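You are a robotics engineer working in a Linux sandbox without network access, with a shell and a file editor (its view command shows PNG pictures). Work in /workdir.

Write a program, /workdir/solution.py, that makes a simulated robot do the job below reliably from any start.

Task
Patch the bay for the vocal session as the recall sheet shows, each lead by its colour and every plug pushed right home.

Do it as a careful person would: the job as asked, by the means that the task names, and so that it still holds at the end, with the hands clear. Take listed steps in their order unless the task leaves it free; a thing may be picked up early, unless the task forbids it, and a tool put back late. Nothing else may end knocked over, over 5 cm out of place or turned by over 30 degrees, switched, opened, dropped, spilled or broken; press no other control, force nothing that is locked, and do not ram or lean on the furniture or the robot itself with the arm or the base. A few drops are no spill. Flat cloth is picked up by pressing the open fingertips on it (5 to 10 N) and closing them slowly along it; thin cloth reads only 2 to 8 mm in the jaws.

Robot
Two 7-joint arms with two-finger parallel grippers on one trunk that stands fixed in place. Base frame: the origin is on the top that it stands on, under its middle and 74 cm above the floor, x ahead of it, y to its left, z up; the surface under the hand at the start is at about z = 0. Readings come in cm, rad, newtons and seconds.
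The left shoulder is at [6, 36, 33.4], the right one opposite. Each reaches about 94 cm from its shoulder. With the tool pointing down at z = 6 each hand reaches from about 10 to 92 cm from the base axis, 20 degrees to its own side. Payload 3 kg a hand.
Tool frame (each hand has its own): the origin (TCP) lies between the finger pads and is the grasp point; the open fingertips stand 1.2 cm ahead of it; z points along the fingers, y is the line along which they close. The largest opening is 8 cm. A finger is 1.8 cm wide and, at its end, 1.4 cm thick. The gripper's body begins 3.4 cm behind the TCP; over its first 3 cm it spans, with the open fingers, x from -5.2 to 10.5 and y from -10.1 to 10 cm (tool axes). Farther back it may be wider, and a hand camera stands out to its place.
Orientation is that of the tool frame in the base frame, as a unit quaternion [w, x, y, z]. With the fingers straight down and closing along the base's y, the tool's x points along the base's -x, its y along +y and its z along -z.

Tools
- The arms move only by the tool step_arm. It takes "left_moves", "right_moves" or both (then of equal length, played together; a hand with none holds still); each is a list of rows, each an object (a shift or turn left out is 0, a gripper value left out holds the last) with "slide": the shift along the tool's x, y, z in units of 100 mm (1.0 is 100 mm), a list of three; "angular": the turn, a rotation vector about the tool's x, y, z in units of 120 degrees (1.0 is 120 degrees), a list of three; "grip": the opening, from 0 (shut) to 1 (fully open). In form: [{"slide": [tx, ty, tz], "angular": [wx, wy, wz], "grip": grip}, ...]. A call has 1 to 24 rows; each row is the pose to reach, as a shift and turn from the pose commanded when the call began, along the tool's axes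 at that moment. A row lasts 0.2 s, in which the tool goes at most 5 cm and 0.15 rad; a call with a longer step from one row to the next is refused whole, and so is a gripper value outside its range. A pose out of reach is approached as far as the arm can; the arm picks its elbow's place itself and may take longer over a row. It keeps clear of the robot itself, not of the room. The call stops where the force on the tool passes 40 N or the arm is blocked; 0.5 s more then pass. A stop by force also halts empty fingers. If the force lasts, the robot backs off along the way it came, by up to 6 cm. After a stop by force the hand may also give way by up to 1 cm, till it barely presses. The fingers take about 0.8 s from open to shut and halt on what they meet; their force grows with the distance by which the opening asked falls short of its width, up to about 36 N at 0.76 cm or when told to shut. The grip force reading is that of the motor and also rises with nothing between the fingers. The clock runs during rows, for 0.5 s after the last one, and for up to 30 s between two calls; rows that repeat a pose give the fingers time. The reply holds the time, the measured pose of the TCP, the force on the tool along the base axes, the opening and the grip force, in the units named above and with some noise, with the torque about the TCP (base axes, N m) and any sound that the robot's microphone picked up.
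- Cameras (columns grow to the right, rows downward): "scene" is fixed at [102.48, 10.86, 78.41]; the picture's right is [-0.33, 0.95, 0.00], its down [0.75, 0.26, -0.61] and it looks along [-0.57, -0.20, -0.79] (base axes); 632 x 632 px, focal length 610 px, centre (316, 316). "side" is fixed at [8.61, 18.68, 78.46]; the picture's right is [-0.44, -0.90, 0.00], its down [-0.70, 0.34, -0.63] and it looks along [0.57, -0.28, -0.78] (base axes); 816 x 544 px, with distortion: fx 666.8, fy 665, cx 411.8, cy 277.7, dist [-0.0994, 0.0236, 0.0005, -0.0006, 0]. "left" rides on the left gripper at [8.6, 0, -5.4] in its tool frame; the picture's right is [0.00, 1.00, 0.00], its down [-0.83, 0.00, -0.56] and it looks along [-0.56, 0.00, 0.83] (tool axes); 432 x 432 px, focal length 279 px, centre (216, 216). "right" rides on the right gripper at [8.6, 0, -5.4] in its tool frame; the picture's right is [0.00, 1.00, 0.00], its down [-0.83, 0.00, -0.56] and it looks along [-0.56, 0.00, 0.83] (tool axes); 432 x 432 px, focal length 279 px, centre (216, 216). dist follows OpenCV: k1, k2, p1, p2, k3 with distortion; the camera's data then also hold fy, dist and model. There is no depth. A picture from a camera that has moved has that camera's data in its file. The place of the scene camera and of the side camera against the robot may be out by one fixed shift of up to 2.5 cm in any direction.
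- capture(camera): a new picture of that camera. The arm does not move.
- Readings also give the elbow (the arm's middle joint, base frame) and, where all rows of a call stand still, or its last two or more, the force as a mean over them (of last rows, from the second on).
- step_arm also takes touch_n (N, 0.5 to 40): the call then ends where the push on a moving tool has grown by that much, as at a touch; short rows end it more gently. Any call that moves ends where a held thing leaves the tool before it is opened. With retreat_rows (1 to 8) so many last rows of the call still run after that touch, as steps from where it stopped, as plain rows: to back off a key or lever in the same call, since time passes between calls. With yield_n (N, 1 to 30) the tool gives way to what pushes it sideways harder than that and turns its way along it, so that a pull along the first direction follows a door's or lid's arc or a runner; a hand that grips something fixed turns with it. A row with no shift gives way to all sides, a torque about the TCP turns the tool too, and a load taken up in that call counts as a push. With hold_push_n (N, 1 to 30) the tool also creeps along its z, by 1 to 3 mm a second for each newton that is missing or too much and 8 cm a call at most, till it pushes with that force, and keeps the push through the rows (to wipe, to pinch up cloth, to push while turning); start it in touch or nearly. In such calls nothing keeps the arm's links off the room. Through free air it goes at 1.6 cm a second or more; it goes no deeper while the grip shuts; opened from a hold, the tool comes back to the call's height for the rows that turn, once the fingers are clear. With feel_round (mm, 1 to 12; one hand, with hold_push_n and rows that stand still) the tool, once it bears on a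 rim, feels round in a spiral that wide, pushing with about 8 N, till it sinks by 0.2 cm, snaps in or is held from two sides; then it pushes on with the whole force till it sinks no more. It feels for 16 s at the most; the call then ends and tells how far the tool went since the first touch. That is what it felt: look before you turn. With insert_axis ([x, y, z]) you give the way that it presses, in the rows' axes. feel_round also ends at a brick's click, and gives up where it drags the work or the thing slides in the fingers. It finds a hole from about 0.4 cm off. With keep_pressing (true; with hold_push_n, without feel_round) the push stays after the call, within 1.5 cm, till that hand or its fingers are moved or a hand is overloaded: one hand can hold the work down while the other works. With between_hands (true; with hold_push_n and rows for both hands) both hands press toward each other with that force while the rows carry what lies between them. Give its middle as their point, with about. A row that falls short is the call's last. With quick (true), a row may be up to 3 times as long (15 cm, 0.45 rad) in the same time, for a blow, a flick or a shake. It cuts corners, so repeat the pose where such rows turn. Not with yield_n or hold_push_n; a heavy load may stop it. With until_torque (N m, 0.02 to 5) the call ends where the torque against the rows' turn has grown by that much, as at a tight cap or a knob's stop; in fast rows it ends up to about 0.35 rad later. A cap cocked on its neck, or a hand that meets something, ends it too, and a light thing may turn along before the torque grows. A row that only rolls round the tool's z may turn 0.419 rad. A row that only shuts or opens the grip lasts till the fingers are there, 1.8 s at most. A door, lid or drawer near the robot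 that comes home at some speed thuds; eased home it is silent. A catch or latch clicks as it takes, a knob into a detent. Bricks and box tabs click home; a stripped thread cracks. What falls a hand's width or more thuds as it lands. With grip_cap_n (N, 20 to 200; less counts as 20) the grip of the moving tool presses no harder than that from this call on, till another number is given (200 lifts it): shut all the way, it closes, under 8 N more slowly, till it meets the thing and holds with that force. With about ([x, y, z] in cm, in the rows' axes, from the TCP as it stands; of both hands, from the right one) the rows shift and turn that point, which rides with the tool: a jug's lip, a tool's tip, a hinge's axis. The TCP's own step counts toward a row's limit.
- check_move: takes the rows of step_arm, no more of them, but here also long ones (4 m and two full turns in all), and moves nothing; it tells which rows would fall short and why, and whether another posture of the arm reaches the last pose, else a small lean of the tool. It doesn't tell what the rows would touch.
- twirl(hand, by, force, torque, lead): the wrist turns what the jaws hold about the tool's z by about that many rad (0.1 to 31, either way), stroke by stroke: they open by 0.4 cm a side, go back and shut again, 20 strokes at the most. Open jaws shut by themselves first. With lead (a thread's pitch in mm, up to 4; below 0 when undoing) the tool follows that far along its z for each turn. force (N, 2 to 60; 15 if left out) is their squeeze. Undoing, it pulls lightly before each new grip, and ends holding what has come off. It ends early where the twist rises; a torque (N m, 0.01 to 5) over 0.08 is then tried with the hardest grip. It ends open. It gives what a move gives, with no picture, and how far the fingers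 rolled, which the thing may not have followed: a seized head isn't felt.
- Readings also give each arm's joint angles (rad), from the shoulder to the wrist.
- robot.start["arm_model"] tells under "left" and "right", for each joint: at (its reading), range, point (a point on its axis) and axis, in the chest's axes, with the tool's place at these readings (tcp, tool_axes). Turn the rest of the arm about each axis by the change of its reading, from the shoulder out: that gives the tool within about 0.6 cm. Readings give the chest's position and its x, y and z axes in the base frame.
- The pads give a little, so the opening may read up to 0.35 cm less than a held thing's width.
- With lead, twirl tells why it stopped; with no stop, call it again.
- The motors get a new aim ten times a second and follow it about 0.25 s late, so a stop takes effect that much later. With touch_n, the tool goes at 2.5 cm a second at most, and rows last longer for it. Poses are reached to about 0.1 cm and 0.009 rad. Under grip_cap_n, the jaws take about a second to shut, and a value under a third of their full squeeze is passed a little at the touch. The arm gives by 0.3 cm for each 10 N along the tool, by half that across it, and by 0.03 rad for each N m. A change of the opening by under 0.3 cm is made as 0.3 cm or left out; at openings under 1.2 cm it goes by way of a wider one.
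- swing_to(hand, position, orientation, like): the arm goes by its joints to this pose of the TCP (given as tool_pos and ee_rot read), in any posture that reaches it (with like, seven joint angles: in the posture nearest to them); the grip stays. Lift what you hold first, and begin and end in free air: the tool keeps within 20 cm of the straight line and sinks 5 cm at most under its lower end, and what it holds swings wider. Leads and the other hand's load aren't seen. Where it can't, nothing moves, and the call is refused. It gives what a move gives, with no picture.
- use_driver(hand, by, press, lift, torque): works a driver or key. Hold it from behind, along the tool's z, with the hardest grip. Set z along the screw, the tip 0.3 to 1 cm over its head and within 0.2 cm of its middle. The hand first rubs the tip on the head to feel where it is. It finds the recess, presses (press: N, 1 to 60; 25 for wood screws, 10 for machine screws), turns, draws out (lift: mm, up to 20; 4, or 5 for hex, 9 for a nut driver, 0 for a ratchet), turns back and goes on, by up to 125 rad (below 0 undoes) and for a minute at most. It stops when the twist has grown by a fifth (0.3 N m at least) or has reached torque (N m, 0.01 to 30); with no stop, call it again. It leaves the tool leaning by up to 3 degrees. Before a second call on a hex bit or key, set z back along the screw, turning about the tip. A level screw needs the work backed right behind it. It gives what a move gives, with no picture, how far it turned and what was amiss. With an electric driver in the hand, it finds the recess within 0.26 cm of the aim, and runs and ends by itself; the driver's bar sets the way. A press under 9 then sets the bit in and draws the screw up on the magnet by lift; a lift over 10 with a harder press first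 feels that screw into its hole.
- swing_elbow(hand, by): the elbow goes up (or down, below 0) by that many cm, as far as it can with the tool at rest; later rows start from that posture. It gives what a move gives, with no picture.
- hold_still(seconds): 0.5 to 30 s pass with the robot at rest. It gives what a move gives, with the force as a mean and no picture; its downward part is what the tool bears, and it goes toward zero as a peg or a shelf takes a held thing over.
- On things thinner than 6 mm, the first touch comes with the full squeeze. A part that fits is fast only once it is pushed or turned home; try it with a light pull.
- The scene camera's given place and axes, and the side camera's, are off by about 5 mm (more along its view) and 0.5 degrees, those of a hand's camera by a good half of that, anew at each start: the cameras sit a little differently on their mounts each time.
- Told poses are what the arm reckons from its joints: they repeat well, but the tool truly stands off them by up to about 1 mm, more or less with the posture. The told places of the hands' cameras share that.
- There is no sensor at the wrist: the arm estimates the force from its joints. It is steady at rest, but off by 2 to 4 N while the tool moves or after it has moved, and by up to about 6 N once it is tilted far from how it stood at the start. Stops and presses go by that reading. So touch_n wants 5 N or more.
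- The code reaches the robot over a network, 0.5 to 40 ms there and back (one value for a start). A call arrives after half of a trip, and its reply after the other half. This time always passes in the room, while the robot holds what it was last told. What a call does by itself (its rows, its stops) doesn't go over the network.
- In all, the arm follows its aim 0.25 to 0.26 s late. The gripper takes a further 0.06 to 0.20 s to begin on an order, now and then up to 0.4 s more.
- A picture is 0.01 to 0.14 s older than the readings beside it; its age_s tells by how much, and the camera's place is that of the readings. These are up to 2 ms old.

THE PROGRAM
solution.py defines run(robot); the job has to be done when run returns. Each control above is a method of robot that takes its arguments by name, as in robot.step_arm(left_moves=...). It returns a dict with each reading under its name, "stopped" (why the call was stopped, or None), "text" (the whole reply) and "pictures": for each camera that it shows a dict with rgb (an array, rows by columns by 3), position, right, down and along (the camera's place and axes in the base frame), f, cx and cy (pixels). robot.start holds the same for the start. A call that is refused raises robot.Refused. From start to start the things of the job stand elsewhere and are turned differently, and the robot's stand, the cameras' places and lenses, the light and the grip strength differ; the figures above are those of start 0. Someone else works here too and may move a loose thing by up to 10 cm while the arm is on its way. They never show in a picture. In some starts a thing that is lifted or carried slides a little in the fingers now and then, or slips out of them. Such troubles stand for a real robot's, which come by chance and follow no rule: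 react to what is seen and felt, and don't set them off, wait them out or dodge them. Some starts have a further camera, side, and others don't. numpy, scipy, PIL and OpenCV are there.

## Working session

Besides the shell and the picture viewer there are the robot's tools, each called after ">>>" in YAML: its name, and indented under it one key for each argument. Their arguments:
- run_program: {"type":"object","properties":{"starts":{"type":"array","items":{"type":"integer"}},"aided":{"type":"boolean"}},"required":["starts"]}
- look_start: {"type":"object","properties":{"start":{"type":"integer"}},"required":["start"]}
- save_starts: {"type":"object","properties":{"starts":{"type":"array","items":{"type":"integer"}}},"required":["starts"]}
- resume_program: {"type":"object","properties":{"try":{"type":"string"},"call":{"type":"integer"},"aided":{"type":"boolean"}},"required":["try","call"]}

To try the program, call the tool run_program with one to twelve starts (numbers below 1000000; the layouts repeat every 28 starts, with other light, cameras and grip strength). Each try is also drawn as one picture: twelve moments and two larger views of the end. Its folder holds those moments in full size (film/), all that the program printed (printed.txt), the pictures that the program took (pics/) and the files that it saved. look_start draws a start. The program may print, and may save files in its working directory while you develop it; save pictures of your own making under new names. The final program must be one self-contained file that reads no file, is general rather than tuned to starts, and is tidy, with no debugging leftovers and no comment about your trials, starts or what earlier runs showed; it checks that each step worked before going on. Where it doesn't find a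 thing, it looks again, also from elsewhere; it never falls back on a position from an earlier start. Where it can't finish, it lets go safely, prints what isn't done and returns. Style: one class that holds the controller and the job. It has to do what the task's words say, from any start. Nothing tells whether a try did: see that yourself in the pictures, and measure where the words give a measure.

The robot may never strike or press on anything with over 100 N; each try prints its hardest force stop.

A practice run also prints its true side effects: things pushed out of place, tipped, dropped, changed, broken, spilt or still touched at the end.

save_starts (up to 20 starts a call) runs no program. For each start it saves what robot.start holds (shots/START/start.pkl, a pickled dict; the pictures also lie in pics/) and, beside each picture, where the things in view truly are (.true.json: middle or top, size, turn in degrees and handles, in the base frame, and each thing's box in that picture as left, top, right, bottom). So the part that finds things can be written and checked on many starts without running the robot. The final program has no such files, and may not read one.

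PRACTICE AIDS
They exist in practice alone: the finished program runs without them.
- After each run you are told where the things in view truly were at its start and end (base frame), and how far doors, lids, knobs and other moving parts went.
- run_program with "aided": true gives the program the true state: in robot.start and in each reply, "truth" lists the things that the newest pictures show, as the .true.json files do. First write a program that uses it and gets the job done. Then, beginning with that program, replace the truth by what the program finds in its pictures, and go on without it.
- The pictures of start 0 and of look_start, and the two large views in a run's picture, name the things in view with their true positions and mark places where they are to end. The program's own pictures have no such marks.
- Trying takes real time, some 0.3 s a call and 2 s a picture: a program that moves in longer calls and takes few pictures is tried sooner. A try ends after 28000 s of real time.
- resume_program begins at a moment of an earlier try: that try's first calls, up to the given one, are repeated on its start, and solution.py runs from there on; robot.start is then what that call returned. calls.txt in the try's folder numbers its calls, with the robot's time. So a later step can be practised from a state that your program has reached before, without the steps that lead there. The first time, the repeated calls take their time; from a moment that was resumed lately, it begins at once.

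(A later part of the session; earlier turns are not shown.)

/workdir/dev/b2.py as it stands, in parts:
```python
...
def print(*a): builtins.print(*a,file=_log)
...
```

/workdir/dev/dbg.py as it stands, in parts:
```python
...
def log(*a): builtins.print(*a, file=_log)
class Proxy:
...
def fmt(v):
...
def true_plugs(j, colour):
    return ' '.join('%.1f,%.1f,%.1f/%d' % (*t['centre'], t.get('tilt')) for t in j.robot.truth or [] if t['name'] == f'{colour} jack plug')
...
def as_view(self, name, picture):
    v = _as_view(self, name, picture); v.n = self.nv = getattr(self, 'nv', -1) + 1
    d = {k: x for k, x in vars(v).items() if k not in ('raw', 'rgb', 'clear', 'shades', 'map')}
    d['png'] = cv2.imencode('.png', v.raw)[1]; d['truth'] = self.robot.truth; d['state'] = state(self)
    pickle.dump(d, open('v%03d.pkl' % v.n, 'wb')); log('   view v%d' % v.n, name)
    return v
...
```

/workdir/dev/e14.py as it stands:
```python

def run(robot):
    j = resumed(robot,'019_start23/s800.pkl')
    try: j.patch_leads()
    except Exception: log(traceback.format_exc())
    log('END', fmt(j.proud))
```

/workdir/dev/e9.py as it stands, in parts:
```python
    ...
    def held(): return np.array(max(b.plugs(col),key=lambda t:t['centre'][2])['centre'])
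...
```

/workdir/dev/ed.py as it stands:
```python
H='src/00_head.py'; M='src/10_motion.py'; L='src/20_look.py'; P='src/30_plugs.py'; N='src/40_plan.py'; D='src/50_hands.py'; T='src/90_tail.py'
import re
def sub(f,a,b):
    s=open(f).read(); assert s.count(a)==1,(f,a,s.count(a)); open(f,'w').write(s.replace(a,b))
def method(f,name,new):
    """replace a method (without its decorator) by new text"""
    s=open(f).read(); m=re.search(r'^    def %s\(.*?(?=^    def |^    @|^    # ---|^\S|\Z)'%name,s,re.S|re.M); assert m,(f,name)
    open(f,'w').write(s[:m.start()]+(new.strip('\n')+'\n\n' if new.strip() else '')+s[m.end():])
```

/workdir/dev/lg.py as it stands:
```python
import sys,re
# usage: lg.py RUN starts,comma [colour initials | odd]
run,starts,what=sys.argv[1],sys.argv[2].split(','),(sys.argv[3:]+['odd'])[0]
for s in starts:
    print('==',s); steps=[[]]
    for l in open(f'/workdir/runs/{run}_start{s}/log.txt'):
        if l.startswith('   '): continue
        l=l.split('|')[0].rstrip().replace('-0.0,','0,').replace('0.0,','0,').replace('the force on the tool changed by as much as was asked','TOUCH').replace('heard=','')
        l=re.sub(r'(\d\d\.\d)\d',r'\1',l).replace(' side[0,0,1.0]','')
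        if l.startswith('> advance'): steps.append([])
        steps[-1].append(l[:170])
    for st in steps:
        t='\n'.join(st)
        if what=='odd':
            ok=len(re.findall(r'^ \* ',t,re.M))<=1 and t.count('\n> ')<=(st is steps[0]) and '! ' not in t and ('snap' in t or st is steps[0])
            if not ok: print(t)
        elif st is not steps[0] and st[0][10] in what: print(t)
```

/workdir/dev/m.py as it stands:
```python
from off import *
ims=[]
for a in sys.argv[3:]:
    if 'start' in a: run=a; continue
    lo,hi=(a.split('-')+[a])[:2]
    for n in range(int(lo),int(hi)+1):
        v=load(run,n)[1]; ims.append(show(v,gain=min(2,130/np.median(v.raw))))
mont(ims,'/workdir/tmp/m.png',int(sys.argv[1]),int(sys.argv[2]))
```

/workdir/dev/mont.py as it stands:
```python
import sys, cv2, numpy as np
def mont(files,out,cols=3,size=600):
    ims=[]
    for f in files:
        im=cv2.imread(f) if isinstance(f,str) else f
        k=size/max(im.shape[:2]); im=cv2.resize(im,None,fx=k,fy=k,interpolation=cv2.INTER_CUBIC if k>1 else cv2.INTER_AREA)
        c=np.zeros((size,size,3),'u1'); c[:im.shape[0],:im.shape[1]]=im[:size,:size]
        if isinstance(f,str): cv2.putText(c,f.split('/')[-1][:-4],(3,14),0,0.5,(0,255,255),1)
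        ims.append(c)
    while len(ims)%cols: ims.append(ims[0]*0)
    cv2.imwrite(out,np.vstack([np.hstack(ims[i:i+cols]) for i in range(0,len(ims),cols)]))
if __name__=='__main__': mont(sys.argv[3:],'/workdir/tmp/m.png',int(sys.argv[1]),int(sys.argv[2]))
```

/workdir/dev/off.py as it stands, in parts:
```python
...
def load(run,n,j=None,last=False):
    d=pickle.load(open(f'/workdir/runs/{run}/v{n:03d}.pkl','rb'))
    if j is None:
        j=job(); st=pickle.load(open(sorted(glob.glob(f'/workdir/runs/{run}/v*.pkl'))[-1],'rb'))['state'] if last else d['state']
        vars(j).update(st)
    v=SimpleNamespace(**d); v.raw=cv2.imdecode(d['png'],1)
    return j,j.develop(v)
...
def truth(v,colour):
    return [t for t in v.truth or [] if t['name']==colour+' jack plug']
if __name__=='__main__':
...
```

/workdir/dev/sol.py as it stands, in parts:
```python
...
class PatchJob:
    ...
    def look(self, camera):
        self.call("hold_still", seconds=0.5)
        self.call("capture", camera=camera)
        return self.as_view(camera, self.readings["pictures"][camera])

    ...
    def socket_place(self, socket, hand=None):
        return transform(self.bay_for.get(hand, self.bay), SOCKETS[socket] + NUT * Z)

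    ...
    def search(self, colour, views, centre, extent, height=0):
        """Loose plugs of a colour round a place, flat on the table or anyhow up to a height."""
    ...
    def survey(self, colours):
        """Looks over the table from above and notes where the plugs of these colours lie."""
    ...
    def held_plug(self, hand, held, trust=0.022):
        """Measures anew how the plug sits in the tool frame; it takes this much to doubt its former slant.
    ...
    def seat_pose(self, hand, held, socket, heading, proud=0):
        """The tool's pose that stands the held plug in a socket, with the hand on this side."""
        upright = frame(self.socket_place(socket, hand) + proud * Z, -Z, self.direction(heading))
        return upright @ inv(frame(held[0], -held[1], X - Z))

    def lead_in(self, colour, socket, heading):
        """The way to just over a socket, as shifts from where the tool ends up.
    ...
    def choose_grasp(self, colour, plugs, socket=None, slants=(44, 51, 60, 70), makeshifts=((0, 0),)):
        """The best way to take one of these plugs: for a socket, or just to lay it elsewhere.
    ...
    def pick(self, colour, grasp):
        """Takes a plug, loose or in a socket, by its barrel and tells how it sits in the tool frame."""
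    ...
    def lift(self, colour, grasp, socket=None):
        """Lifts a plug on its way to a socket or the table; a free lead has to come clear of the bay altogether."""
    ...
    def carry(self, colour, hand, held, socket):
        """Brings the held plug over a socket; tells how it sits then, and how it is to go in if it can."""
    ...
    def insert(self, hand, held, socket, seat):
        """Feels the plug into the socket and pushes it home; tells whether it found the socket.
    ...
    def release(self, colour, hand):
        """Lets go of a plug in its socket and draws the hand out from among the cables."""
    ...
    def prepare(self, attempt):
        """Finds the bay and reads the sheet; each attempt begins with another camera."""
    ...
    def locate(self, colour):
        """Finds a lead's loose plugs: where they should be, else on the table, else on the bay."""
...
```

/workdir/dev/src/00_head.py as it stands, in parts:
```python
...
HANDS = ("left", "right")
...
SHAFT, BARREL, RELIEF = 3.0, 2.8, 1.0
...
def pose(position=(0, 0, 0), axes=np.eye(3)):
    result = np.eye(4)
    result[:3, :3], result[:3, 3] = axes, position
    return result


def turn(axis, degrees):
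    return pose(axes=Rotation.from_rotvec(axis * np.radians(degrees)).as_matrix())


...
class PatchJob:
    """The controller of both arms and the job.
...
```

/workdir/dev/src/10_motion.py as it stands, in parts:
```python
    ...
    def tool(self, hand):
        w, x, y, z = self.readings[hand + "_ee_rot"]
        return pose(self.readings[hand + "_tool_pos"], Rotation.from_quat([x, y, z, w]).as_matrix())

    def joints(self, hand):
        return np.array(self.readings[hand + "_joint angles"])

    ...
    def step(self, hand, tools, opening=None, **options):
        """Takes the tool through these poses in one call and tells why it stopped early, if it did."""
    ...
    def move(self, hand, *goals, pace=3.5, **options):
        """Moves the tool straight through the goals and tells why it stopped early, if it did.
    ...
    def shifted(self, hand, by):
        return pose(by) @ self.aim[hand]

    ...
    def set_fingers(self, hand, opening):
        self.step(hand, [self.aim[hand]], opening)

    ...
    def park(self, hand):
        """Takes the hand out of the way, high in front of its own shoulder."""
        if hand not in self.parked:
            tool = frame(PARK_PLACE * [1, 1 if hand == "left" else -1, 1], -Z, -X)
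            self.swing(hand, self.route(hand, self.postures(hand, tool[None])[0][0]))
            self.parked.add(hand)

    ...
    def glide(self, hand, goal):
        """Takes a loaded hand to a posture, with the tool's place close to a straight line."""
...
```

```bash
cd /workdir/dev; cat el.py; python3 el.py 027 6 | cut -c1-150; python3 lg.py 028 153 r | grep -v look_at | cut -c1-170 | head -64
```

```text
from off import *
j=job(0); R=[]
for p in sorted(glob.glob('/workdir/runs/%s_*/log.txt'%sys.argv[1])):
    L=[l for l in open(p) if '#' in l[:5] and (' st r ' in l or ' sw r ' in l) and l.rstrip().endswith(']')]
    if not L: continue
    A=np.array([eval(l[l.rindex('['):]) for l in L]); P=j.forward('right',A)[1]
    y=P[:,[3,5],1].min(1); k=y.argmin()
    R.append((y[k],p.split('/')[-2],P[k,3].round(),P[k,5].round(),L[k][3:34],A[k][:3],sum('blocked' in l for l in L)))
for r in sorted(R,key=lambda r:r[0])[:int(sys.argv[2])]: print('%.1f'%r[0],*r[1:])
print(np.median([r[0] for r in R]))
-53.0 027_start116 [ 21. -53.  57.] [ 40. -21.  44.] #466 st r (48.35,-18.88,23.52)  [-1.2  0.8  1.8] 0
-51.9 027_start120 [ 26. -52.  54.] [ 42. -18.  43.] #436 st r (48.61,-13.71,22.94)  [-1.   0.9  1.7] 3
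-50.6 027_start115 [ 13. -51.  62.] [ 34. -24.  43.] #472 st r (42.66,-18.96,23.60)  [-1.6  0.6  2.1] 0
-49.5 027_start101 [  0. -50.  63.] [ 33. -40.  43.] #1064 st r (45.86,-37.41,23.87) [-2.4  0.6  2.3] 90
-46.1 027_start107 [ 15. -46.  63.] [ 33. -17.  44.] #390 st r (42.55,-14.01,23.52)  [-1.4  0.5  2.1] 0
-41.7 027_start93 [ 31. -42.  53.] [ 60. -30.  29.] #75 st r (57.31,-23.02,8.58) F2 [-0.4  0.7  0.6] 0
-41.504862038578096
== 153
> advance red #143 v26
< find ([[39.9,-5.74,0.69],[-0.19,0.98,0.0]],[[37.0,-6.41,0.69],[-0.27,0.96,0.0]]) TRUE 39.8,-5.3,0.7/90 36.9,-6.0,0.7/90
< reach G(r s44 c9/5 at[37.0,-6.4,0.7]) (0, 1)
 * #163 st r (36.2,-4.07,1.80) F9 w1.26
< held v29 p44(0.80,0.00,2.46) -> p44(0.80,0.01,2.47) TRUE 57.1,-6.4,6.0/11 59.8,-11.1,16.5/1
< held v30 p44(0.80,0.01,2.47) -> p44(0.80,-0.01,2.47) TRUE 58.0,-14.6,3.4/6 59.8,-23.1,9.6/1
< carry S(h-80 c2)
 * #177 st r (60.9,-22.8,8.63) F3 w1.26 sank (0.05,-0.05,-0.66)
 * #179 st r (60.8,-22.7,7.54) F4 w1.25 sank (-0.02,0.04,-1.09)
 * #183 st r (60.4,-22.8,7.70) F2 w1.29 sank (0.03,-0.02,0.00)
 * #187 st r (60.4,-22.9,7.68) F2 w1.29 sank (0.01,0.00,-0.04)
 * #191 st r (60.3,-22.9,7.69) F2 w1.29 sank (0.00,-0.02,-0.01)
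 * #195 st r (60.4,-22.8,7.65) F2 w1.29 sank (0.00,0.00,-0.02)
!  insert failed: the plug would not go home
> recover  #195 v31
 * #202 sw r (54.7,-7.47,10.5) F9 w1.99
< inspect v35 2:0.30 3:0.00 C:0.00 TRUE off: r-2.2 r0.4 y0.2
> advance red #218 v36
> replug red #218 v36
< reach G(r s44 c4/0 at[59.7,-23.0,5.4] side[0.6,0.8,0.0]) (0, 1)
< held v36 p44(1.04,0.00,2.32) -> p45(1.02,0.02,2.23) TRUE 61.0,-6.1,4.5/11 59.8,-11.1,16.5/2
< held v37 p45(1.02,0.02,2.23) -> p45(1.03,0.02,2.25) TRUE 61.0,-12.0,3.2/21 59.8,-23.1,9.5/1
< carry S(h-90 c2)
 * #241 st r (60.6,-22.9,8.45) F2 w1.29 sank (0.06,0.05,-0.77)
 * #243 st r (60.6,-22.9,7.74) F3 w1.29 sank (0.08,0.05,-0.72)
 * #247 st r (60.4,-22.9,7.74) F1 w1.31 sank (0.01,0.01,-0.01)
 * #251 st r (60.4,-23.0,7.74) F1 w1.31 sank (-0.01,-0.02,0.01)
 * #255 st r (60.4,-22.9,7.77) F2 w1.31 sank (-0.03,0.02,0.02)
 * #259 st r (60.3,-22.9,7.65) F2 w1.31 sank (-0.01,0.04,-0.02)
!  insert failed: the plug would not go home
> recover  #259 v38
 * #273 sw r (47.6,-5.40,16.8) F10 w8.00
< inspect v44 2:0.36 3:0.00 C:0.00 TRUE off: r-2.7 r0.5 y0.2
> advance red #288 v45
> replug red #288 v45
< reach G(r s44 c5/0 at[59.7,-23.0,5.5] side[1.0,0.1,0.0]) (0, 1)
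< held v45 p44(0.96,-0.00,2.25) -> p43(0.89,0.01,2.26) TRUE 61.6,-5.2,5.5/9 59.9,-11.1,16.5/0
< held v46 p43(0.89,0.01,2.26) -> p43(0.90,-0.03,2.24) TRUE 60.6,-11.5,3.2/21 59.8,-23.0,9.6/1
< carry S(h-80 c2)
 * #310 st r (60.6,-22.8,8.42) F3 w1.29 sank (0.02,0.00,-0.82)
 * #312 st r (60.5,-22.8,7.69) F2 w1.29 sank (0.03,-0.01,-0.73)
 * #316 st r (60.3,-22.8,7.77) F2 w1.31 sank (0.00,-0.02,0.01)
 * #320 st r (60.4,-22.9,7.71) F2 w1.31 sank (0.01,0.00,-0.02)
 * #324 st r (60.4,-22.9,7.76) F1 w1.31 sank (0.00,-0.01,0.02)
 * #328 st r (60.3,-22.9,7.71) F2 w1.31 sank (0.00,0.00,-0.01)
!  insert failed: the plug would not go home
> recover  #328 v47
< inspect v51 2:0.30 3:0.00 C:0.00 TRUE off: r-2.7 r0.5 y0.2
> advance red #350 v52
> replug red #350 v52
< reach G(r s44 c4/0 at[59.7,-23.0,5.4] side[1.0,-0.1,0.0]) (0, 1)
< held v52 p44(0.99,0.00,2.25) -> p44(0.91,0.00,2.22) TRUE 60.7,-6.1,4.3/10 59.8,-11.1,16.6/1
< held v53 p44(0.91,0.00,2.22) -> p44(0.90,-0.02,2.22) TRUE 60.6,-10.9,3.1/24 59.9,-23.1,9.6/0
< carry S(h-80 c2)
 * #375 st r (60.5,-22.8,8.40) F2 w1.29 sank (0.01,-0.02,-0.84)
 * #377 st r (60.5,-22.8,7.31) F4 w1.29 sank (0.00,-0.03,-1.12) snap
< insert True
> advance red #381 v54
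< find ([[61.6,-10.1,2.41],[0.05,-0.59,0.81]]) TRUE 61.7,-10.4,2.8/36 59.8,-23.1,5.4/1
< reach G(l s44 c2/0 at[61.6,-10.1,2.4] side[0,0.8,0.6]) (1, 0)
!  advance failed: no plug is in the fingers
> recover  #399 v57
< inspect v63 2:0.00 3:0.00 C:0.00 TRUE off: r-2.5 y0.2
```

```bash
cd /workdir/dev; python3 lg.py 028 153 y | grep -v look_at | cut -c1-170 | tail -12; python3 m.py 3 520 028_start153 29 30 32 33 56 55; grep -E "#(39[0-9]) " ../runs/028_start153/log.txt | cut -c1-100
```

```text
 * #101 st l (56.7,-18.2,7.75) F3 w1.29 sank (-0.02,0.00,-0.70) snap
< insert True
> advance yellow #104 v21
< find ([[53.0,-13.2,2.44],[-0.31,-0.54,0.78]]) TRUE 52.8,-13.4,2.7/39 56.7,-18.9,5.4/0
< reach G(l s44 c28/0 at[53.0,-13.2,2.4] side[-0.2,0.8,0.5]) (0, 2)
< held v24 p44(1.01,0.00,2.16) -> p44(1.00,0.02,2.19) TRUE 54.4,-15.0,21.0/1 56.7,-18.9,5.4/0
< held v25 p44(1.00,0.02,2.19) -> p43(0.97,0.01,2.18) TRUE 56.6,-23.1,9.6/2 56.7,-18.9,5.4/1
< carry S(h30 c22 staged)
 * #132 st l (56.4,-22.5,9.36) F3 w1.25 sank (0.07,-0.09,-0.74)
 * #134 st l (56.4,-22.3,9.12) F8 w1.29  (0.04,0.14,-0.31)
 * #138 st l (56.3,-22.5,6.98) F5 w1.31 sank (-0.07,-0.08,-1.66) snap
< insert True
   #390 st l (32.03,43.98,44.94) F1 w2.60   | t761 [-0.2, -0.9, -0.0, 2.5, -0.0, 1.5, -0.3]
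   #391 sw r (53.92,-1.31,19.99) F7 w8.00   | t762 [0.7, 0.7, 0.2, 1.6, -0.8, 1.7, -1.8]
   #392 sw r (32.02,-44.04,45.01) F1 w8.00   | t765 [-0.2, -0.9, -0.0, 2.5, -0.0, 1.5, -0.3]
   #393 sw l (62.10,-4.77,11.28) F0 w2.60   | t769 [0.4, 0.7, 0.3, 1.6, -0.0, 0.8, -1.0]
   #394 st l (61.86,-8.83,6.89) F2 w2.60   | t770 [0.4, 0.9, 0.3, 1.5, -0.1, 0.8, -0.9]
   #397 st l (61.85,-8.78,6.88) F2 w2.00   | t772 [0.4, 0.9, 0.3, 1.5, -0.1, 0.8, -0.9]
   #398 st l (61.87,-10.90,4.82) F2 w2.00   | t775 [0.5, 0.9, 0.3, 1.4, -0.1, 0.8, -0.9]
   #399 st l (61.88,-10.90,4.83) F2 w0.00   | t776 [0.5, 0.9, 0.3, 1.4, -0.1, 0.8, -0.9]
> recover  #399 v57
```

View /workdir/tmp/m.png

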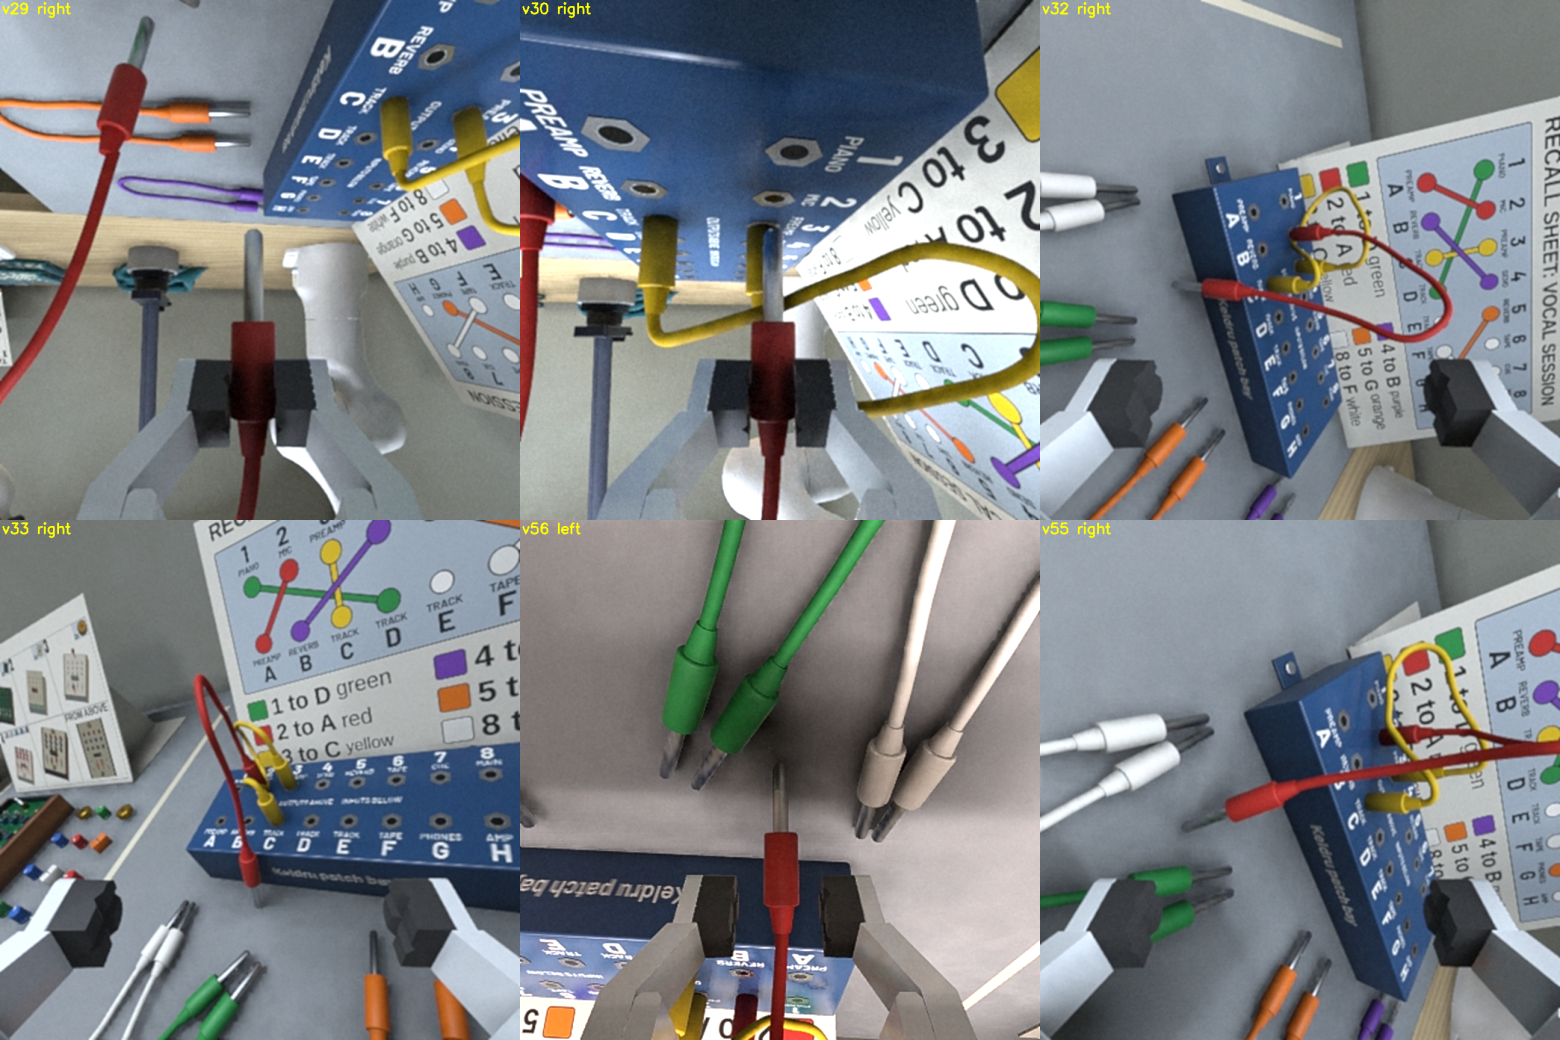

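```bash
cd /workdir/dev; python3 lg.py 028 153 y | grep -v look_at | cut -c1-170 | head -14;  python3 lg.py 028 153 w | grep -v -E "look_at|inspect|recover|held v" | cut -c1-170 | sed -n '8,24p;34,44p'; grep -B3 -A1 "FORCE" ../runs/028_start153/log.txt | cut -c1-160
```

```text
== 153
> advance yellow #43 v13
< find ([[78.6,-7.78,0.69],[0.59,0.81,-0.0]],[[75.3,-5.39,0.69],[0.59,0.81,0.0]]) TRUE 78.9,-7.4,0.7/90 75.6,-5.0,0.7/90
< choose_relay G(r s90 c8/0 at[75.3,-5.4,0.7]) [[-0.5,-0.87,-0.0],[52.9,-5.9,0.67]]
> relay yellow #50 v15
< reach G(r s90 c8/0 at[75.3,-5.4,0.7])
< confirm v15 moved [[0.08,0.26,-0.0],[-0.01,0.01,0.0]]
> advance yellow #67 v16
< find ([[52.9,-6.07,0.69],[0.46,0.89,0.0]]) TRUE 69.9,-4.9,1.3/86 53.2,-5.8,0.7/90
< choose_relay G(r s90 c41/0 at[52.9,-6.1,0.7]) [[-0.26,-0.97,-0.0],[52.9,-5.9,0.67]]
< choose_with_room G(l s44 c41/0 at[52.9,-6.1,0.7])
< reach G(l s44 c41/0 at[52.9,-6.1,0.7]) (1, 2)
< held v19 p44(1.03,0.00,2.26) -> p44(1.01,-0.03,2.25) TRUE 52.0,-10.2,4.7/10 56.6,-6.9,16.5/1
< held v20 p44(1.01,-0.03,2.25) -> p45(1.03,-0.04,2.24) TRUE 52.1,-13.7,2.9/33 56.6,-18.9,9.6/1
< confirm v94 moved [[-0.17,0.48,0.0],[0.03,0,0.0]]
> survey  #648 v95
> advance white #652 v96
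< find ([[70.4,-9.79,0.69],[-0.04,1.0,0.0]],[[65.3,-9.67,0.69],[-0.01,1.0,0.0]]) TRUE
< reach G(l s44 c11/0 at[65.4,-9.7,0.7]) (1, 5)
< carry S(h-5 c1)
 * #683 st l (47.5,-18.0,8.44) F2 w1.29 sank (0.06,0.02,-0.77)
 * #685 st l (47.4,-18.0,7.35) F3 w1.29 sank (-0.01,0.05,-1.12) snap
< insert True
> advance white #687 v102
< find ([[55.7,-13.6,3.57],[-0.16,-0.56,0.81]]) TRUE
< reach G(r s51 c8/0 at[55.7,-13.6,3.6] side[-0.1,0.8,0.5]) (0, 7)
 * #706 st r (55.3,-13.3,6.55) F2 w2.04 TOUCH
!  advance failed: the fingers met something on the way to the plug
 * #713 sw r (50.6,-6.73,10.5) F10 w2.04
 * #714 st r (50.5,-6.78,10.4) F10 w8.00
> advance white #735 v113
< choose_relay G(r s70 c4/0 at[55.7,-13.3,3.5] side[0,0.8,0.6]) [[0.94,-0.34,-0.0],[43.9,-10.8,0.67]]
> relay white #786 v125
< reach G(r s70 c4/0 at[55.7,-13.3,3.5] side[0,0.8,0.6])
< confirm v125 moved [[-0.03,-0.21,0.32],[-0.01,0,-0.0]]
 * #794 st r (55.3,-13.4,6.23) F13 w2.04
!  relay failed: the fingers met something on the way to the plug
 * #795 st r (55.3,-13.4,6.23) F13 w2.04
> advance white #822 v133
< find ([[55.7,-13.3,3.42],[-0.16,-0.55,0.82]]) TRUE
> replug white #829 v135
< reach G(l s44 c8/4 at[47.3,-18.8,5.1] side[0.1,1.0,0.0]) (1, 5)
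   #1254 st l (62.04,-7.99,26.02) F4 w2.95   | t2410 [-0.0, 0.5, 0.7, 1.8, 0.7, 0.6, -1.6]
> advance white #1254 v210
 * #1255 sw l (60.03,-3.09,26.76) F24 w3.02   | t2411 [0.0, 0.4, 0.5, 1.9, 0.9, 0.8, -1.6]
 * #1256 sw l (45.68,-6.42,12.68) F24 w2.76 FORCE at 54 N   | t2413 [0.3, 0.4, 0.4, 2.2, 1.7, 0.7, -0.7]
!  look_at ([44.23,-13.89,3.98],35,42,20) stopped (left hand): the force on the tool passed its limit at 54 N (the readings are from after the stop); the comman
```

```bash
cd /workdir/dev; cat > sn.py <<'E'
# estimated standing out at the snap against the true height afterwards
from off import *
import re
R=[]
for p in sorted(sum([glob.glob('/workdir/runs/%s_*/log.txt'%a) for a in sys.argv[1:]],[])):
    L=open(p).readlines(); held=None; n=0
    for i,l in enumerate(L):
        if l.startswith('> advance'): col=l.split()[2]
        m=re.match(r'< held v(\d+) .* -> p(\d+)\((.*?)\)',l)
        if m: held=(np.radians(float(m[2])),*eval(m[3])); n=0; v=int(m[1])
        if l.startswith(' * ') and ' st ' in l and l.count('(')>1: n+=1
        if l.startswith(' * ') and 'snap' in l and col!='white' and held:
            t=eval(re.search(r'\(.*?\)',l)[0]); est=t[2]-5-held[3]*np.cos(held[0])-held[1]*np.sin(held[0]); z=None
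            for k in range(v+1,v+9):
                try: T=pickle.load(open(p.replace('log.txt','v%03d.pkl'%k),'rb'))['truth']
                except: break
                T=[q for q in T if q['name']==col+' jack plug' and norm(np.array(q['centre'][:2])-t[:2])<2]
                if T: z=T[0]['centre'][2]; break
            if z: R.append((z,est,n,col[0],p.split('/')[-2][1:].replace('_start','/')))
from collections import defaultdict
G=defaultdict(list)
for r in R: G[r[0],r[2]<=2].append(r)
for k in sorted(G):
    e=np.array([r[1] for r in G[k]]); print(k,len(e),np.percentile(e,[0,5,50,95,100]),[(r[3],r[4],round(r[1],2)) for r in G[k]][:8] if k[0]>5.45 else '')
E
python3 sn.py 026 027 028 | sed 's/np.float64//g' | cut -c1-330
```

```text
(5.4, False) 68 [-0.43 -0.2   0.17  0.58  0.64] 
(5.4, True) 264 [-0.94 -0.19 -0.03  0.09  0.25] 
(5.5, False) 3 [0.08 0.09 0.13 0.42 0.45] [('g', '26/27', (0.13)), ('g', '28/141', (0.45)), ('g', '28/147', (0.08))]
(5.5, True) 6 [0.02 0.03 0.17 0.26 0.27] [('g', '26/24', (0.23)), ('r', '26/9', (0.07)), ('g', '26/9', (0.02)), ('r', '28/149', (0.14)), ('g', '28/149', (0.19)), ('g', '28/166', (0.27))]
(5.6, False) 1 [-0.28 -0.28 -0.28 -0.28 -0.28] [('y', '28/153', (-0.28))]
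(5.7, True) 1 [0.45 0.45 0.45 0.45 0.45] [('g', '28/148', (0.45))]
```

```bash
cd /workdir/dev; cat build.sh rs.sh; tail -c +1500 dbg.py; cat x3.py | head -30
```

```text
cd /workdir/dev; cat src/*.py > sol.py
if [ "$1" = final ]; then cp sol.py ../solution.py; else cat sol.py dbg.py $@ > ../solution.py; fi
python3 -m py_compile ../solution.py
# usage: rs.sh state 'python statements'
cat > /workdir/dev/e14.py <<EOT

def run(robot):
    j = resumed(robot,'$1')
    try: $2
    except Exception: log(traceback.format_exc())
    log('END', fmt(j.proud))
EOT
sh /workdir/dev/build.sh e14.py
urn o
        return f
def fmt(v):
    if isinstance(v, np.ndarray): return str(np.round(v[:3, 2:].T if v.shape == (4, 4) else v, 2).tolist()).replace(' ', '') if v.size <= 16 else 'arr'
    if isinstance(v, SimpleNamespace):
        if hasattr(v, 'raw'): return 'v%d' % v.n
        if hasattr(v, 'hold'): return 'G(%s s%.0f c%.0f/%.0f at%s side%s)' % (v.hand[0], np.degrees(np.arccos(v.hold[2, 2])), v.cost, v.crowding, fmt(v.plug[0].round(1)), fmt(v.side.round(1)))
        return 'S(h%.0f c%.0f%s)' % (v.heading, getattr(v, 'cost', 0), ' staged' * bool(v.staged))
    if isinstance(v, (list, tuple)): return '(' + ','.join(fmt(x) for x in v) + ')'
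    if isinstance(v, dict): return '{' + ' '.join(f'{fmt(k)}:{fmt(x)}' for k, x in v.items()) + '}'
    if isinstance(v, (float, np.floating)): return '%.2f' % v
    return str(v)
def state(j): return {k: getattr(j, k) for k in ('arms', 'grey', 'correction', 'mount', 'bay', 'bay_for', 'sheet', 'patch', 'proud', 'loose', 'parked', 'aim')}
def true_plugs(j, colour):
    return ' '.join('%.1f,%.1f,%.1f/%d' % (*t['centre'], t.get('tilt')) for t in j.robot.truth or [] if t['name'] == f'{colour} jack plug')
def held_str(h): return 'p%.0f(%.2f,%.2f,%.2f)' % (np.degrees(np.arctan2(-h[1][0], -h[1][2])), *h[0])
def trace(name, before=False):
    if not hasattr(PatchJob, name): return
    static = isinstance(PatchJob.__dict__[name], staticmethod); g = getattr(PatchJob, name)
    def f(self, *a, **k):
        c = next((x for x in a if isinstance(x, str) and x in HUES), None)
        if name == 'advance': self.colour = c
        if name == 'held_plug': c = self.colour
        if name == 'reach': log('< reach', fmt(a[1]), getattr(a[1], 'socket', ''))
        if before:
            log('>', name, c or '', '#%d' % self.robot.n, 'v%d' % (self.nv + 1))
            pickle.dump(state(self), open('s%03d.pkl' % self.robot.n, 'wb'))
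        try: r = g(*a, **k) if static else g(self, *a, **k)
        except Exception as e:
            if not hasattr(e, 'told'): log('! ', name, 'failed:', str(e)[:110] if type(e) in (RuntimeError, LookupError) else traceback.format_exc())
            e.told = 1; raise
        T = 'TRUE ' + true_plugs(self, c) if c and self.robot.truth else ''
        if name == 'held_plug': log('< held v%d' % self.nv, held_str(a[1]), '->', held_str(r), T)
        elif name == 'confirm': log(('< ' if abs(r - a[2]).max() > 0.25 else '   ') + 'confirm v%d' % self.nv, 'moved', fmt(r - a[2]))
        elif name == 'inspect': log('< inspect v%d' % self.nv, ' '.join('%s:%.2f' % ('12345678ABCDEFGH'[8 * s[0] + s[1]], p) for s, p in sorted(self.proud.items())), 'TRUE off:', ' '.join('%s%.1f' % (t['name'][0], t['centre'][2] - 5.4) for t in self.robot.truth or [] if 'plug' in t['name'] and t['centre'][2] > 2 and t['centre'][2] != 5.4))
        elif name in ('search', 'seating', 'choose_seat', 'choose_grasp'): log('  ', name, fmt(a), '->', fmt(r))
        elif name == 'choose_relay': log('< choose_relay', fmt(r), r and fmt(r.spot))
        elif name == 'carry': log('< carry', fmt(r[1]))
        elif r is not None and name != 'reach': log('<', name, fmt(r), T if name == 'find' else '')
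        return r
    setattr(PatchJob, name, f)
_as_view = PatchJob.as_view
def as_view(self, name, picture):
    v = _as_view(self, name, picture); v.n = self.nv = getattr(self, 'nv', -1) + 1
    d = {k: x for k, x in vars(v).items() if k not in ('raw', 'rgb', 'clear', 'shades', 'map')}
    d['png'] = cv2.imencode('.png', v.raw)[1]; d['truth'] = self.robot.truth; d['state'] = state(self)
    pickle.dump(d, open('v%03d.pkl' % v.n, 'wb')); log('   view v%d' % v.n, name)
    return v
PatchJob.as_view = as_view
_adjust = PatchJob.adjust
def adjust(self, hand, seen):
    _adjust(self, hand, seen); c = self.correction[hand]
    log('calib', hand, [len(s[1]) for s in seen], c[:3, 3], np.degrees(rotation_vector(c)), 'bay', self.bay[:3, 3], np.degrees(rotation_vector(self.bay))[2].round(2), 'grey', self.grey[hand])
PatchJob.adjust = adjust
for n in ('spot_bay', 'sheet_pose', 'search', 'held_plug', 'seating', 'confirm', 'choose_grasp', 'choose_seat', 'choose_relay', 'choose_with_room', 'carry', 'find', 'inspect', 'insert', 'release', 'reach'): trace(n)
for n in ('advance', 'recover', 'relay', 'survey', 'reseat', 'replug', 'make_room', 'unhook'): trace(n, True)
_look_at = PatchJob.look_at
def look_at(self, *a, **k):
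    try: return _look_at(self, *a, **k)
    except (RuntimeError, LookupError) as e:
        log('!  look_at', fmt(a), e); raise
PatchJob.look_at = look_at
def run(robot):
    t = time.time(); j = PatchJob(Proxy(robot))
    try: j.work()
    except Exception: log(traceback.format_exc())
    log('END', fmt(j.proud), '%.0fs' % (time.time() - t))
def resumed(robot, path):
    j = PatchJob.__new__(PatchJob); j.robot = Proxy(robot); j.nv = -1
    j.__dict__.update(pickle.load(open('/workdir/runs/' + path, 'rb')))
    j.readings = dict(robot.start); j.random = np.random.default_rng(0); j.aim = {h: j.tool(h) for h in HANDS}
    j.jammed = set(); j.detours = Counter(); j.sounds = ''; j.setbacks = dict.fromkeys(HUES, 0)
    return j
from ed import *
method(L,'spot_bay','''    @staticmethod
    def spot_bay(view):
        """The bay's rough pose from its blue top; its front faces the robot's middle line."""
        xs, ys = np.arange(15, 95, 0.5), np.arange(-55, 55, 0.5)
        plane = lattice(xs, ys, [BAY_HEIGHT]).reshape(len(xs), len(ys), 3)
        patch = lattice(*[np.arange(-17, 17.1, 0.5)] * 2, [-3])
        hue, saturation, _ = cv2.split(cv2.cvtColor(blur(view.rgb, 1), cv2.COLOR_RGB2HSV))
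        blue = sample((abs(hue - 212) < 22) & (saturation > 0.42), project(view, plane))
        best, found = 0.45, None
        for yaw in range(-45, 46, 5):
            gap = box_gap(transform(turn(Z, -yaw), patch), BAY_BOX).reshape(69, 69)
            rim = (gap > 0) & (gap < 2.5)
            fit = cv2.filter2D(blue, -1, (gap <= 0) / (gap <= 0).sum() - 0.4 * rim / rim.sum())
            if fit.max() > best:
                centre = plane[np.unravel_index(fit.argmax(), fit.shape)]
                best, found = fit.max(), pose(centre) @ turn(Z, yaw + 180 * (centre[1] > 0))
        return found
''')
method(L,'look','''    def look(self, camera):
        self.call("hold_still", seconds=0.5)
        self.call("capture", camera=camera)
        return self.as_view(camera, self.readings["pictures"][camera])
''')
method(T,'prepare','''    def prepare(self, attempt):
        """Finds the bay and reads the sheet; each attempt begins with another camera."""
        for hand in HANDS:
            self.move_freely(hand, self.shifted(hand, max(0, 40 - self.aim[hand][2, 3]) * Z), opening=8)
        for hand in HANDS:
            self.park(hand)
```

```bash
cd /workdir/dev; sed -n '/def search/,/def held_plug/p;/def socket_of/,$p' src/30_plugs.py; sed -n '/def look_at/,/^    def [a-z]/p' src/20_look.py | head -40
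```

```text
    def search(self, colour, views, centre, extent, height=0):
        """Loose plugs of a colour round a place, flat on the table or anyhow up to a height."""
        scales = [pixels_per_cm(self.mark(view, colour, centre), centre) for view in views]
        steps = np.arange(-extent, extent, 0.3)
        places = lattice(centre[0] + steps, centre[1] + steps, BARREL_R + np.arange(0, height + 0.1, 0.35))
        blob = np.min([sample(blur(view.map, 0.4 * scale) - 0.6 * blur(view.map, 1.3 * scale), project(view, places))
                       for view, scale in zip(views, scales)], axis=0)
        places = places[np.argsort(-blob)[:(blob > 0.25).sum()]]
        places = places[self.vacant(places, views)]
        places = places[np.sort(np.unique(np.round(places / 0.7), axis=0, return_index=True)[1])[:400]]
        turns = np.arange(130) * 2.4 if height else np.radians(np.arange(0, 360, 12))
        rise = np.linspace(-0.3, 1, 130) if height else 0 * turns
        axes = np.column_stack([np.sqrt(1 - rise ** 2) * np.cos(turns), np.sqrt(1 - rise ** 2) * np.sin(turns), rise])
        rough = []
        for place in places:
            plugs = np.stack([place - BARREL / 2 * axes, axes], axis=1)
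            fits = np.mean([self.likeness(plugs, view, 0.3) for view in views], axis=0)
            fits *= plugs[:, 0, 2] - SHAFT * rise > -1
            rough.append((plugs[fits.argmax()], fits.max()))
        found = []
        for plug, _ in self.distinct(rough, 0.25)[:6]:
            for start in (plug, np.array([plug[0] + BARREL * plug[1], -plug[1]])):
                plug, fit = self.refine(start, views, 0.2)
                if self.room_gap(plug[0] - SHAFT * plug[1]) > -0.6 and self.room_gap(middle(plug)) > 0.3:
                    found.append((plug, fit))
        return self.distinct(found, 0.3)

    def vacant(self, places, views):
        """Which places could hold a loose plug's barrel and are in sight of all the views."""
        free = np.ones(len(places), bool)
        for view, share in itertools.product(views, np.linspace(0, 0.4, 9)):
            free &= self.room_gap(places + share * (view.camera[:3, 3] - places)) > 0
        for socket in self.proud:
            free &= norm(places - middle(self.seated_plug(socket)) - 0.7 * Z, axis=1) > 2
        return free

    @staticmethod
    def distinct(found, least):
        """The plugs that fit at least this well, best first and each only once."""
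        kept = []
        for plug, fit in sorted(found, key=lambda item: -item[1]):
            if fit > least and all(norm(middle(plug) - middle(other)) > 1.2 for other, _ in kept):
                kept.append((plug, fit))
        return kept

    def survey(self, colours):
        """Looks over the table from above and notes where the plugs of these colours lie."""
        found = {colour: [] for colour in colours}
        for place in ((0, 14), (19, 12), (-19, 12), (8, 26), (-12, 26), (24, -2), (-24, -2), (33, 16)):
            centre = transform(self.bay, np.array([*place, -BAY_HEIGHT]))
            missing = [colour for colour in colours if len(self.distinct(found[colour], LIKELY)) < self.out(colour)]
            heading = self.random.uniform(0, 60)
            for view in self.views_of(centre, [(heading, 80, 32), (90, 60, 34)], 1 if missing else 0):
                for colour in missing:
                    found[colour] += self.search(colour, [view], centre, 22)
        for colour in colours:
            self.loose[colour] = [plug for plug, _ in self.distinct(found[colour], DOUBTFUL)[:self.out(colour)]]

    def find(self, colour, centre, extent, height):
        """Notes where a lead's loose plugs are, from pictures of a place from several sides."""
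        views, found, target = [], [], centre
        for side in ((35, 42, 20), (-30, 42, 20), (5, 65, 20), (85, 55, 22), (-80, 55, 22), (140, 65, 26),
                     (-140, 65, 26), (0, 80, 32)):
            for view in self.views_of(target, [side], 1):
                for earlier in views[-2:]:
                    found += self.search(colour, [earlier, view], centre, extent, height)
                views.append(view)
                found = self.distinct([self.refine(plug, self.best_views(plug, views), 0.75)
                                       for plug, _ in self.distinct(found, 0.4)[:5]], 0.35)
            fits = [fit for _, fit in found[:self.out(colour)] if fit > DOUBTFUL]
            if min(fits, default=0) > SURE or len(views) > 2 and min(fits, default=1) > LIKELY or len(views) == 5:
                break
            target = middle(found[0][0]) if fits else centre
        self.loose[colour] = [self.settled(plug) for plug, _ in self.distinct(found, LIKELY)[:self.out(colour)]]
        return self.loose[colour]

    def best_views(self, plug, views):
        return sorted(views, key=lambda view: self.fit(plug[None], [view])[0])[-3:]

    @staticmethod
    def settled(plug):
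        """A plug that seems to lie on the table, laid exactly on it."""
        if abs(plug[1, 2]) > 0.2 or middle(plug)[2] > BARREL_R + 0.25:
            return plug
        return np.array([[*plug[0, :2], BARREL_R], unit(plug[1] * [1, 1, 0])])

    def confirm(self, colour, hand, plug, side):
        """The plug as seen from just before the grasp, coming from this side, unless the bay hides it."""
        def score(values):
            return self.fit(self.varied(plug, values, side), [view], 0.5 if HUES[colour] else 1)

        view = self.look(hand)
        if not self.vacant(middle(plug)[None], [view])[0]:
            return plug
        view.map = colour_map(view, colour, pixels_per_cm(view, plug[0]))
        grid = lattice(np.arange(-0.8, 0.81, 0.08), [0], np.arange(-1, 1.1, 0.1), [-0.1, 0, 0.1], [0])
        values, fit = self.climb(score, grid[score(grid).argmax()], [0.06, 0, 0.1, 0.05, 0])
        if fit < 0.45:
            raise RuntimeError("the plug is no longer where it was seen")
        values[2] *= ramp(abs(unit(plug[0] - view.camera[:3, 3]) @ plug[1]), 0.95, 0.7)  # unsure if seen end on
        return self.varied(plug, values[None], side)[0]

    def held_plug(self, hand, held, trust=0.022):
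    def socket_of(self, plug):
        return next((socket for socket in self.proud if np.allclose(plug, self.seated_plug(socket))), None)

    def seating(self, colour, socket, view):
        """How far a picture shows the plug to stand out of its socket, and how surely."""
        place = self.socket_place(socket, view.name)
        self.mark(view, colour, place)
        values = lattice([-0.1, 0, 0.1], [0], np.arange(-0.4, SHAFT - 0.4, 0.04), [0], [0])
        plugs = self.varied(np.array([place, Z]), values, view.camera[:3, 3] - place)
        fits = self.likeness(plugs, view, 0.08) + self.likeness(plugs, view, 0.2)
        return values[fits.argmax(), 2], fits.max() / 2

    def seen_empty(self, socket, view):
        """Whether a picture shows the socket's dark hole amid its bright nut."""
        ring = np.array([self.direction(heading) for heading in range(0, 360, 30)])
        mouth = self.socket_place(socket, view.name) - NUT * Z
        value = blur(view.raw.min(axis=2), 0.6) * view.clear + 10
        hole, nut = (sample(value, project(view, mouth + radius * ring)) for radius in (0.1, 0.5))
        return nut.min() > 1.8 * hole.mean()

    def inspect(self):
        """Checks the plugs from several sides; one that snapped home is so unless it is seen not to be."""
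        colours = {socket: colour for colour in self.patch for socket in self.patch[colour]}
        heights, empty = {socket: [] for socket in colours}, set()
        for side in ((20, 30, 24), (-20, 35, 24), (60, 35, 27), (0, 55, 25), (-100, 50, 27), (180, 70, 28),
                     (120, 45, 29)):
            unsure = [self.socket_place(socket) for socket in set(self.proud) - empty
                      if len(heights[socket]) < 2 or np.median(heights[socket]) > HOME]
            if unsure:
                for view in self.views_of(np.mean(unsure, axis=0) + Z, [side], 1):
                    for socket, colour in colours.items():
                        height, fit = self.seating(colour, socket, view)
                        if self.seen_empty(socket, view):
                            empty.add(socket)
                        elif fit > 0.5:
                            heights[socket].append(height)
        for socket, seen in heights.items():
            home = self.proud.get(socket) == 0
            if len(seen) >= 2 + (socket in empty):
                if not home or min(seen) > HOME:
                    self.proud[socket] = max(np.median(seen), HOME)
            elif socket in empty:
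                self.proud.pop(socket, None)
        self.jammed &= set(self.proud)

    def look_at(self, target, heading, elevation, distance, hands=HANDS, rolls=range(0, 360, 30)):
        """A picture of the target from about this side; roll 0 has the fingers below the camera."""
        cameras, costs = [], []
        for aside, higher, farther, roll in itertools.product((0, -20, 20), (0, 15), (0, 6), rolls):
            away = self.direction(heading + aside, elevation + higher)
            camera = frame(target + (distance + farther) * away, -away, self.direction(heading + aside + 90))
            cameras.append(camera @ turn(Z, roll))
            costs.append(abs(aside) / 8 + higher / 5 + farther / 2)
        options = []
        for hand in hands:
            tools = np.array(cameras) @ inv(self.mount[hand])
            clear = self.hand_gap(tools, 8, CABLE_BOX if self.proud else BAY_BOX) > 2.5
            if clear.any():
                angles, cost = self.postures(hand, tools[clear])
                cost += np.array(costs)[clear] + 0.6 * norm(angles - self.joints(hand), axis=1)
                options.append((cost.min() + 3 * (hand in self.parked), hand, angles[cost.argmin()]))
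        cost, hand, angles = min(options, key=lambda option: option[0], default=(np.inf, None, None))
        if not np.isfinite(cost):
            raise LookupError("no hand can look from there")
        self.travel(hand, angles)
        if self.opening(hand) < 7:
            self.set_fingers(hand, 8)
        return self.look(hand)

    def views_of(self, target, sides, count, **options):
```

```bash
cd /workdir/dev; cat > e16.py <<'E'

def run(robot):
    j = PatchJob(Proxy(robot)); c = j.colour = 'orange'
    try:
        j.prepare(0); j.survey(list(j.patch))
        plugs = j.locate(c); rear, front = j.patch[c]
        g = j.choose_grasp(c, plugs, front); h = g.hand
        held = j.pick(c, g); j.lift(c, g, front); held, seat = j.carry(c, h, held, front)
        for tilt, dx, dy, F in ((0,0,0,7),(0,0,.15,7),(0,0,-.15,7),(0,0,.25,7),(0,0,-.25,7),(0,.2,0,7),(0,0,.4,7),(0,0,-.55,7),(0,0,1,7),(0,0,-1.2,7),(12,0,1,7),(12,0,0,7),(-12,0,0,7),(12,0,1,10),(20,0,1.5,7)):
            tip = j.socket_place(front, h)
            lean = pose(tip + [dx, dy, 0]) @ turn(X, tilt) @ pose(-tip)
            over, close = (pose(gap * Z) @ lean @ j.seat_pose(h, held, front, seat.heading, SHAFT) for gap in (0.8, 0.15))
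            j.move(h, over, close, pace=0.5, touch_n=15)
            j.step(h, [j.aim[h]] * 10, hold_push_n=F, insert_axis=(-j.aim[h][2, :3]).tolist())
            if not (tilt or dx or dy): log(j.readings['text'])
            d = (j.tool(h) - close)[:3, 3] + 0.15 * Z
            j.move(h, j.shifted(h, (1 - d[2]) * Z), j.seat_pose(h, held, front, seat.heading, SHAFT + 1), pace=0.5)
            j.look(h)
            log('EXP', tilt, dx, dy, F, 'went', d, true_plugs(j, c))
        j.move(h, j.seat_pose(h, held, front, seat.heading, SHAFT + 1.1))
        held = j.held_plug(h, held)
        j.insert(h, held, front, seat); j.release(c, h)
        for k in range(4):
            plugs = j.locate(c); log('EXP', k, true_plugs(j, c), fmt(plugs))
            g = j.choose_grasp(c, plugs, rear); h = g.hand
            held = j.pick(c, g); origin, q = j.aim[h], j.joints(h)
            j.lift(c, g, rear); up, qu = j.aim[h], j.joints(h)
            held, seat = j.carry(c, h, held, rear)
            s = j.seat_pose(h, held, rear, seat.heading)
            j.move(h, *(pose(by) @ s for by in j.lead_in(c, rear, seat.heading)[::-1]), pace=1.5)
            j.glide(h, qu)
            j.move(h, pose(5 * Z + 1.5 * Y) @ origin, pose(0.5 * Y + 0.3 * Z) @ origin, pace=1.5)
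            j.set_fingers(h, 2.6); j.move(h, j.shifted(h, 9 * g.back), pace=1.5)
        log('EXP', 4, fmt(j.locate(c)), true_plugs(j, c))
        h = (set(HANDS) - j.parked).pop(); j.park(h)
        j.step(h, [j.shifted(h, k * 4.5 * X) for k in range(1, 17)]); log(j.readings['text']); log(j.readings.keys())
    except Exception: log(traceback.format_exc())
E
sh build.sh e16.py
```

```text
(no output)
```

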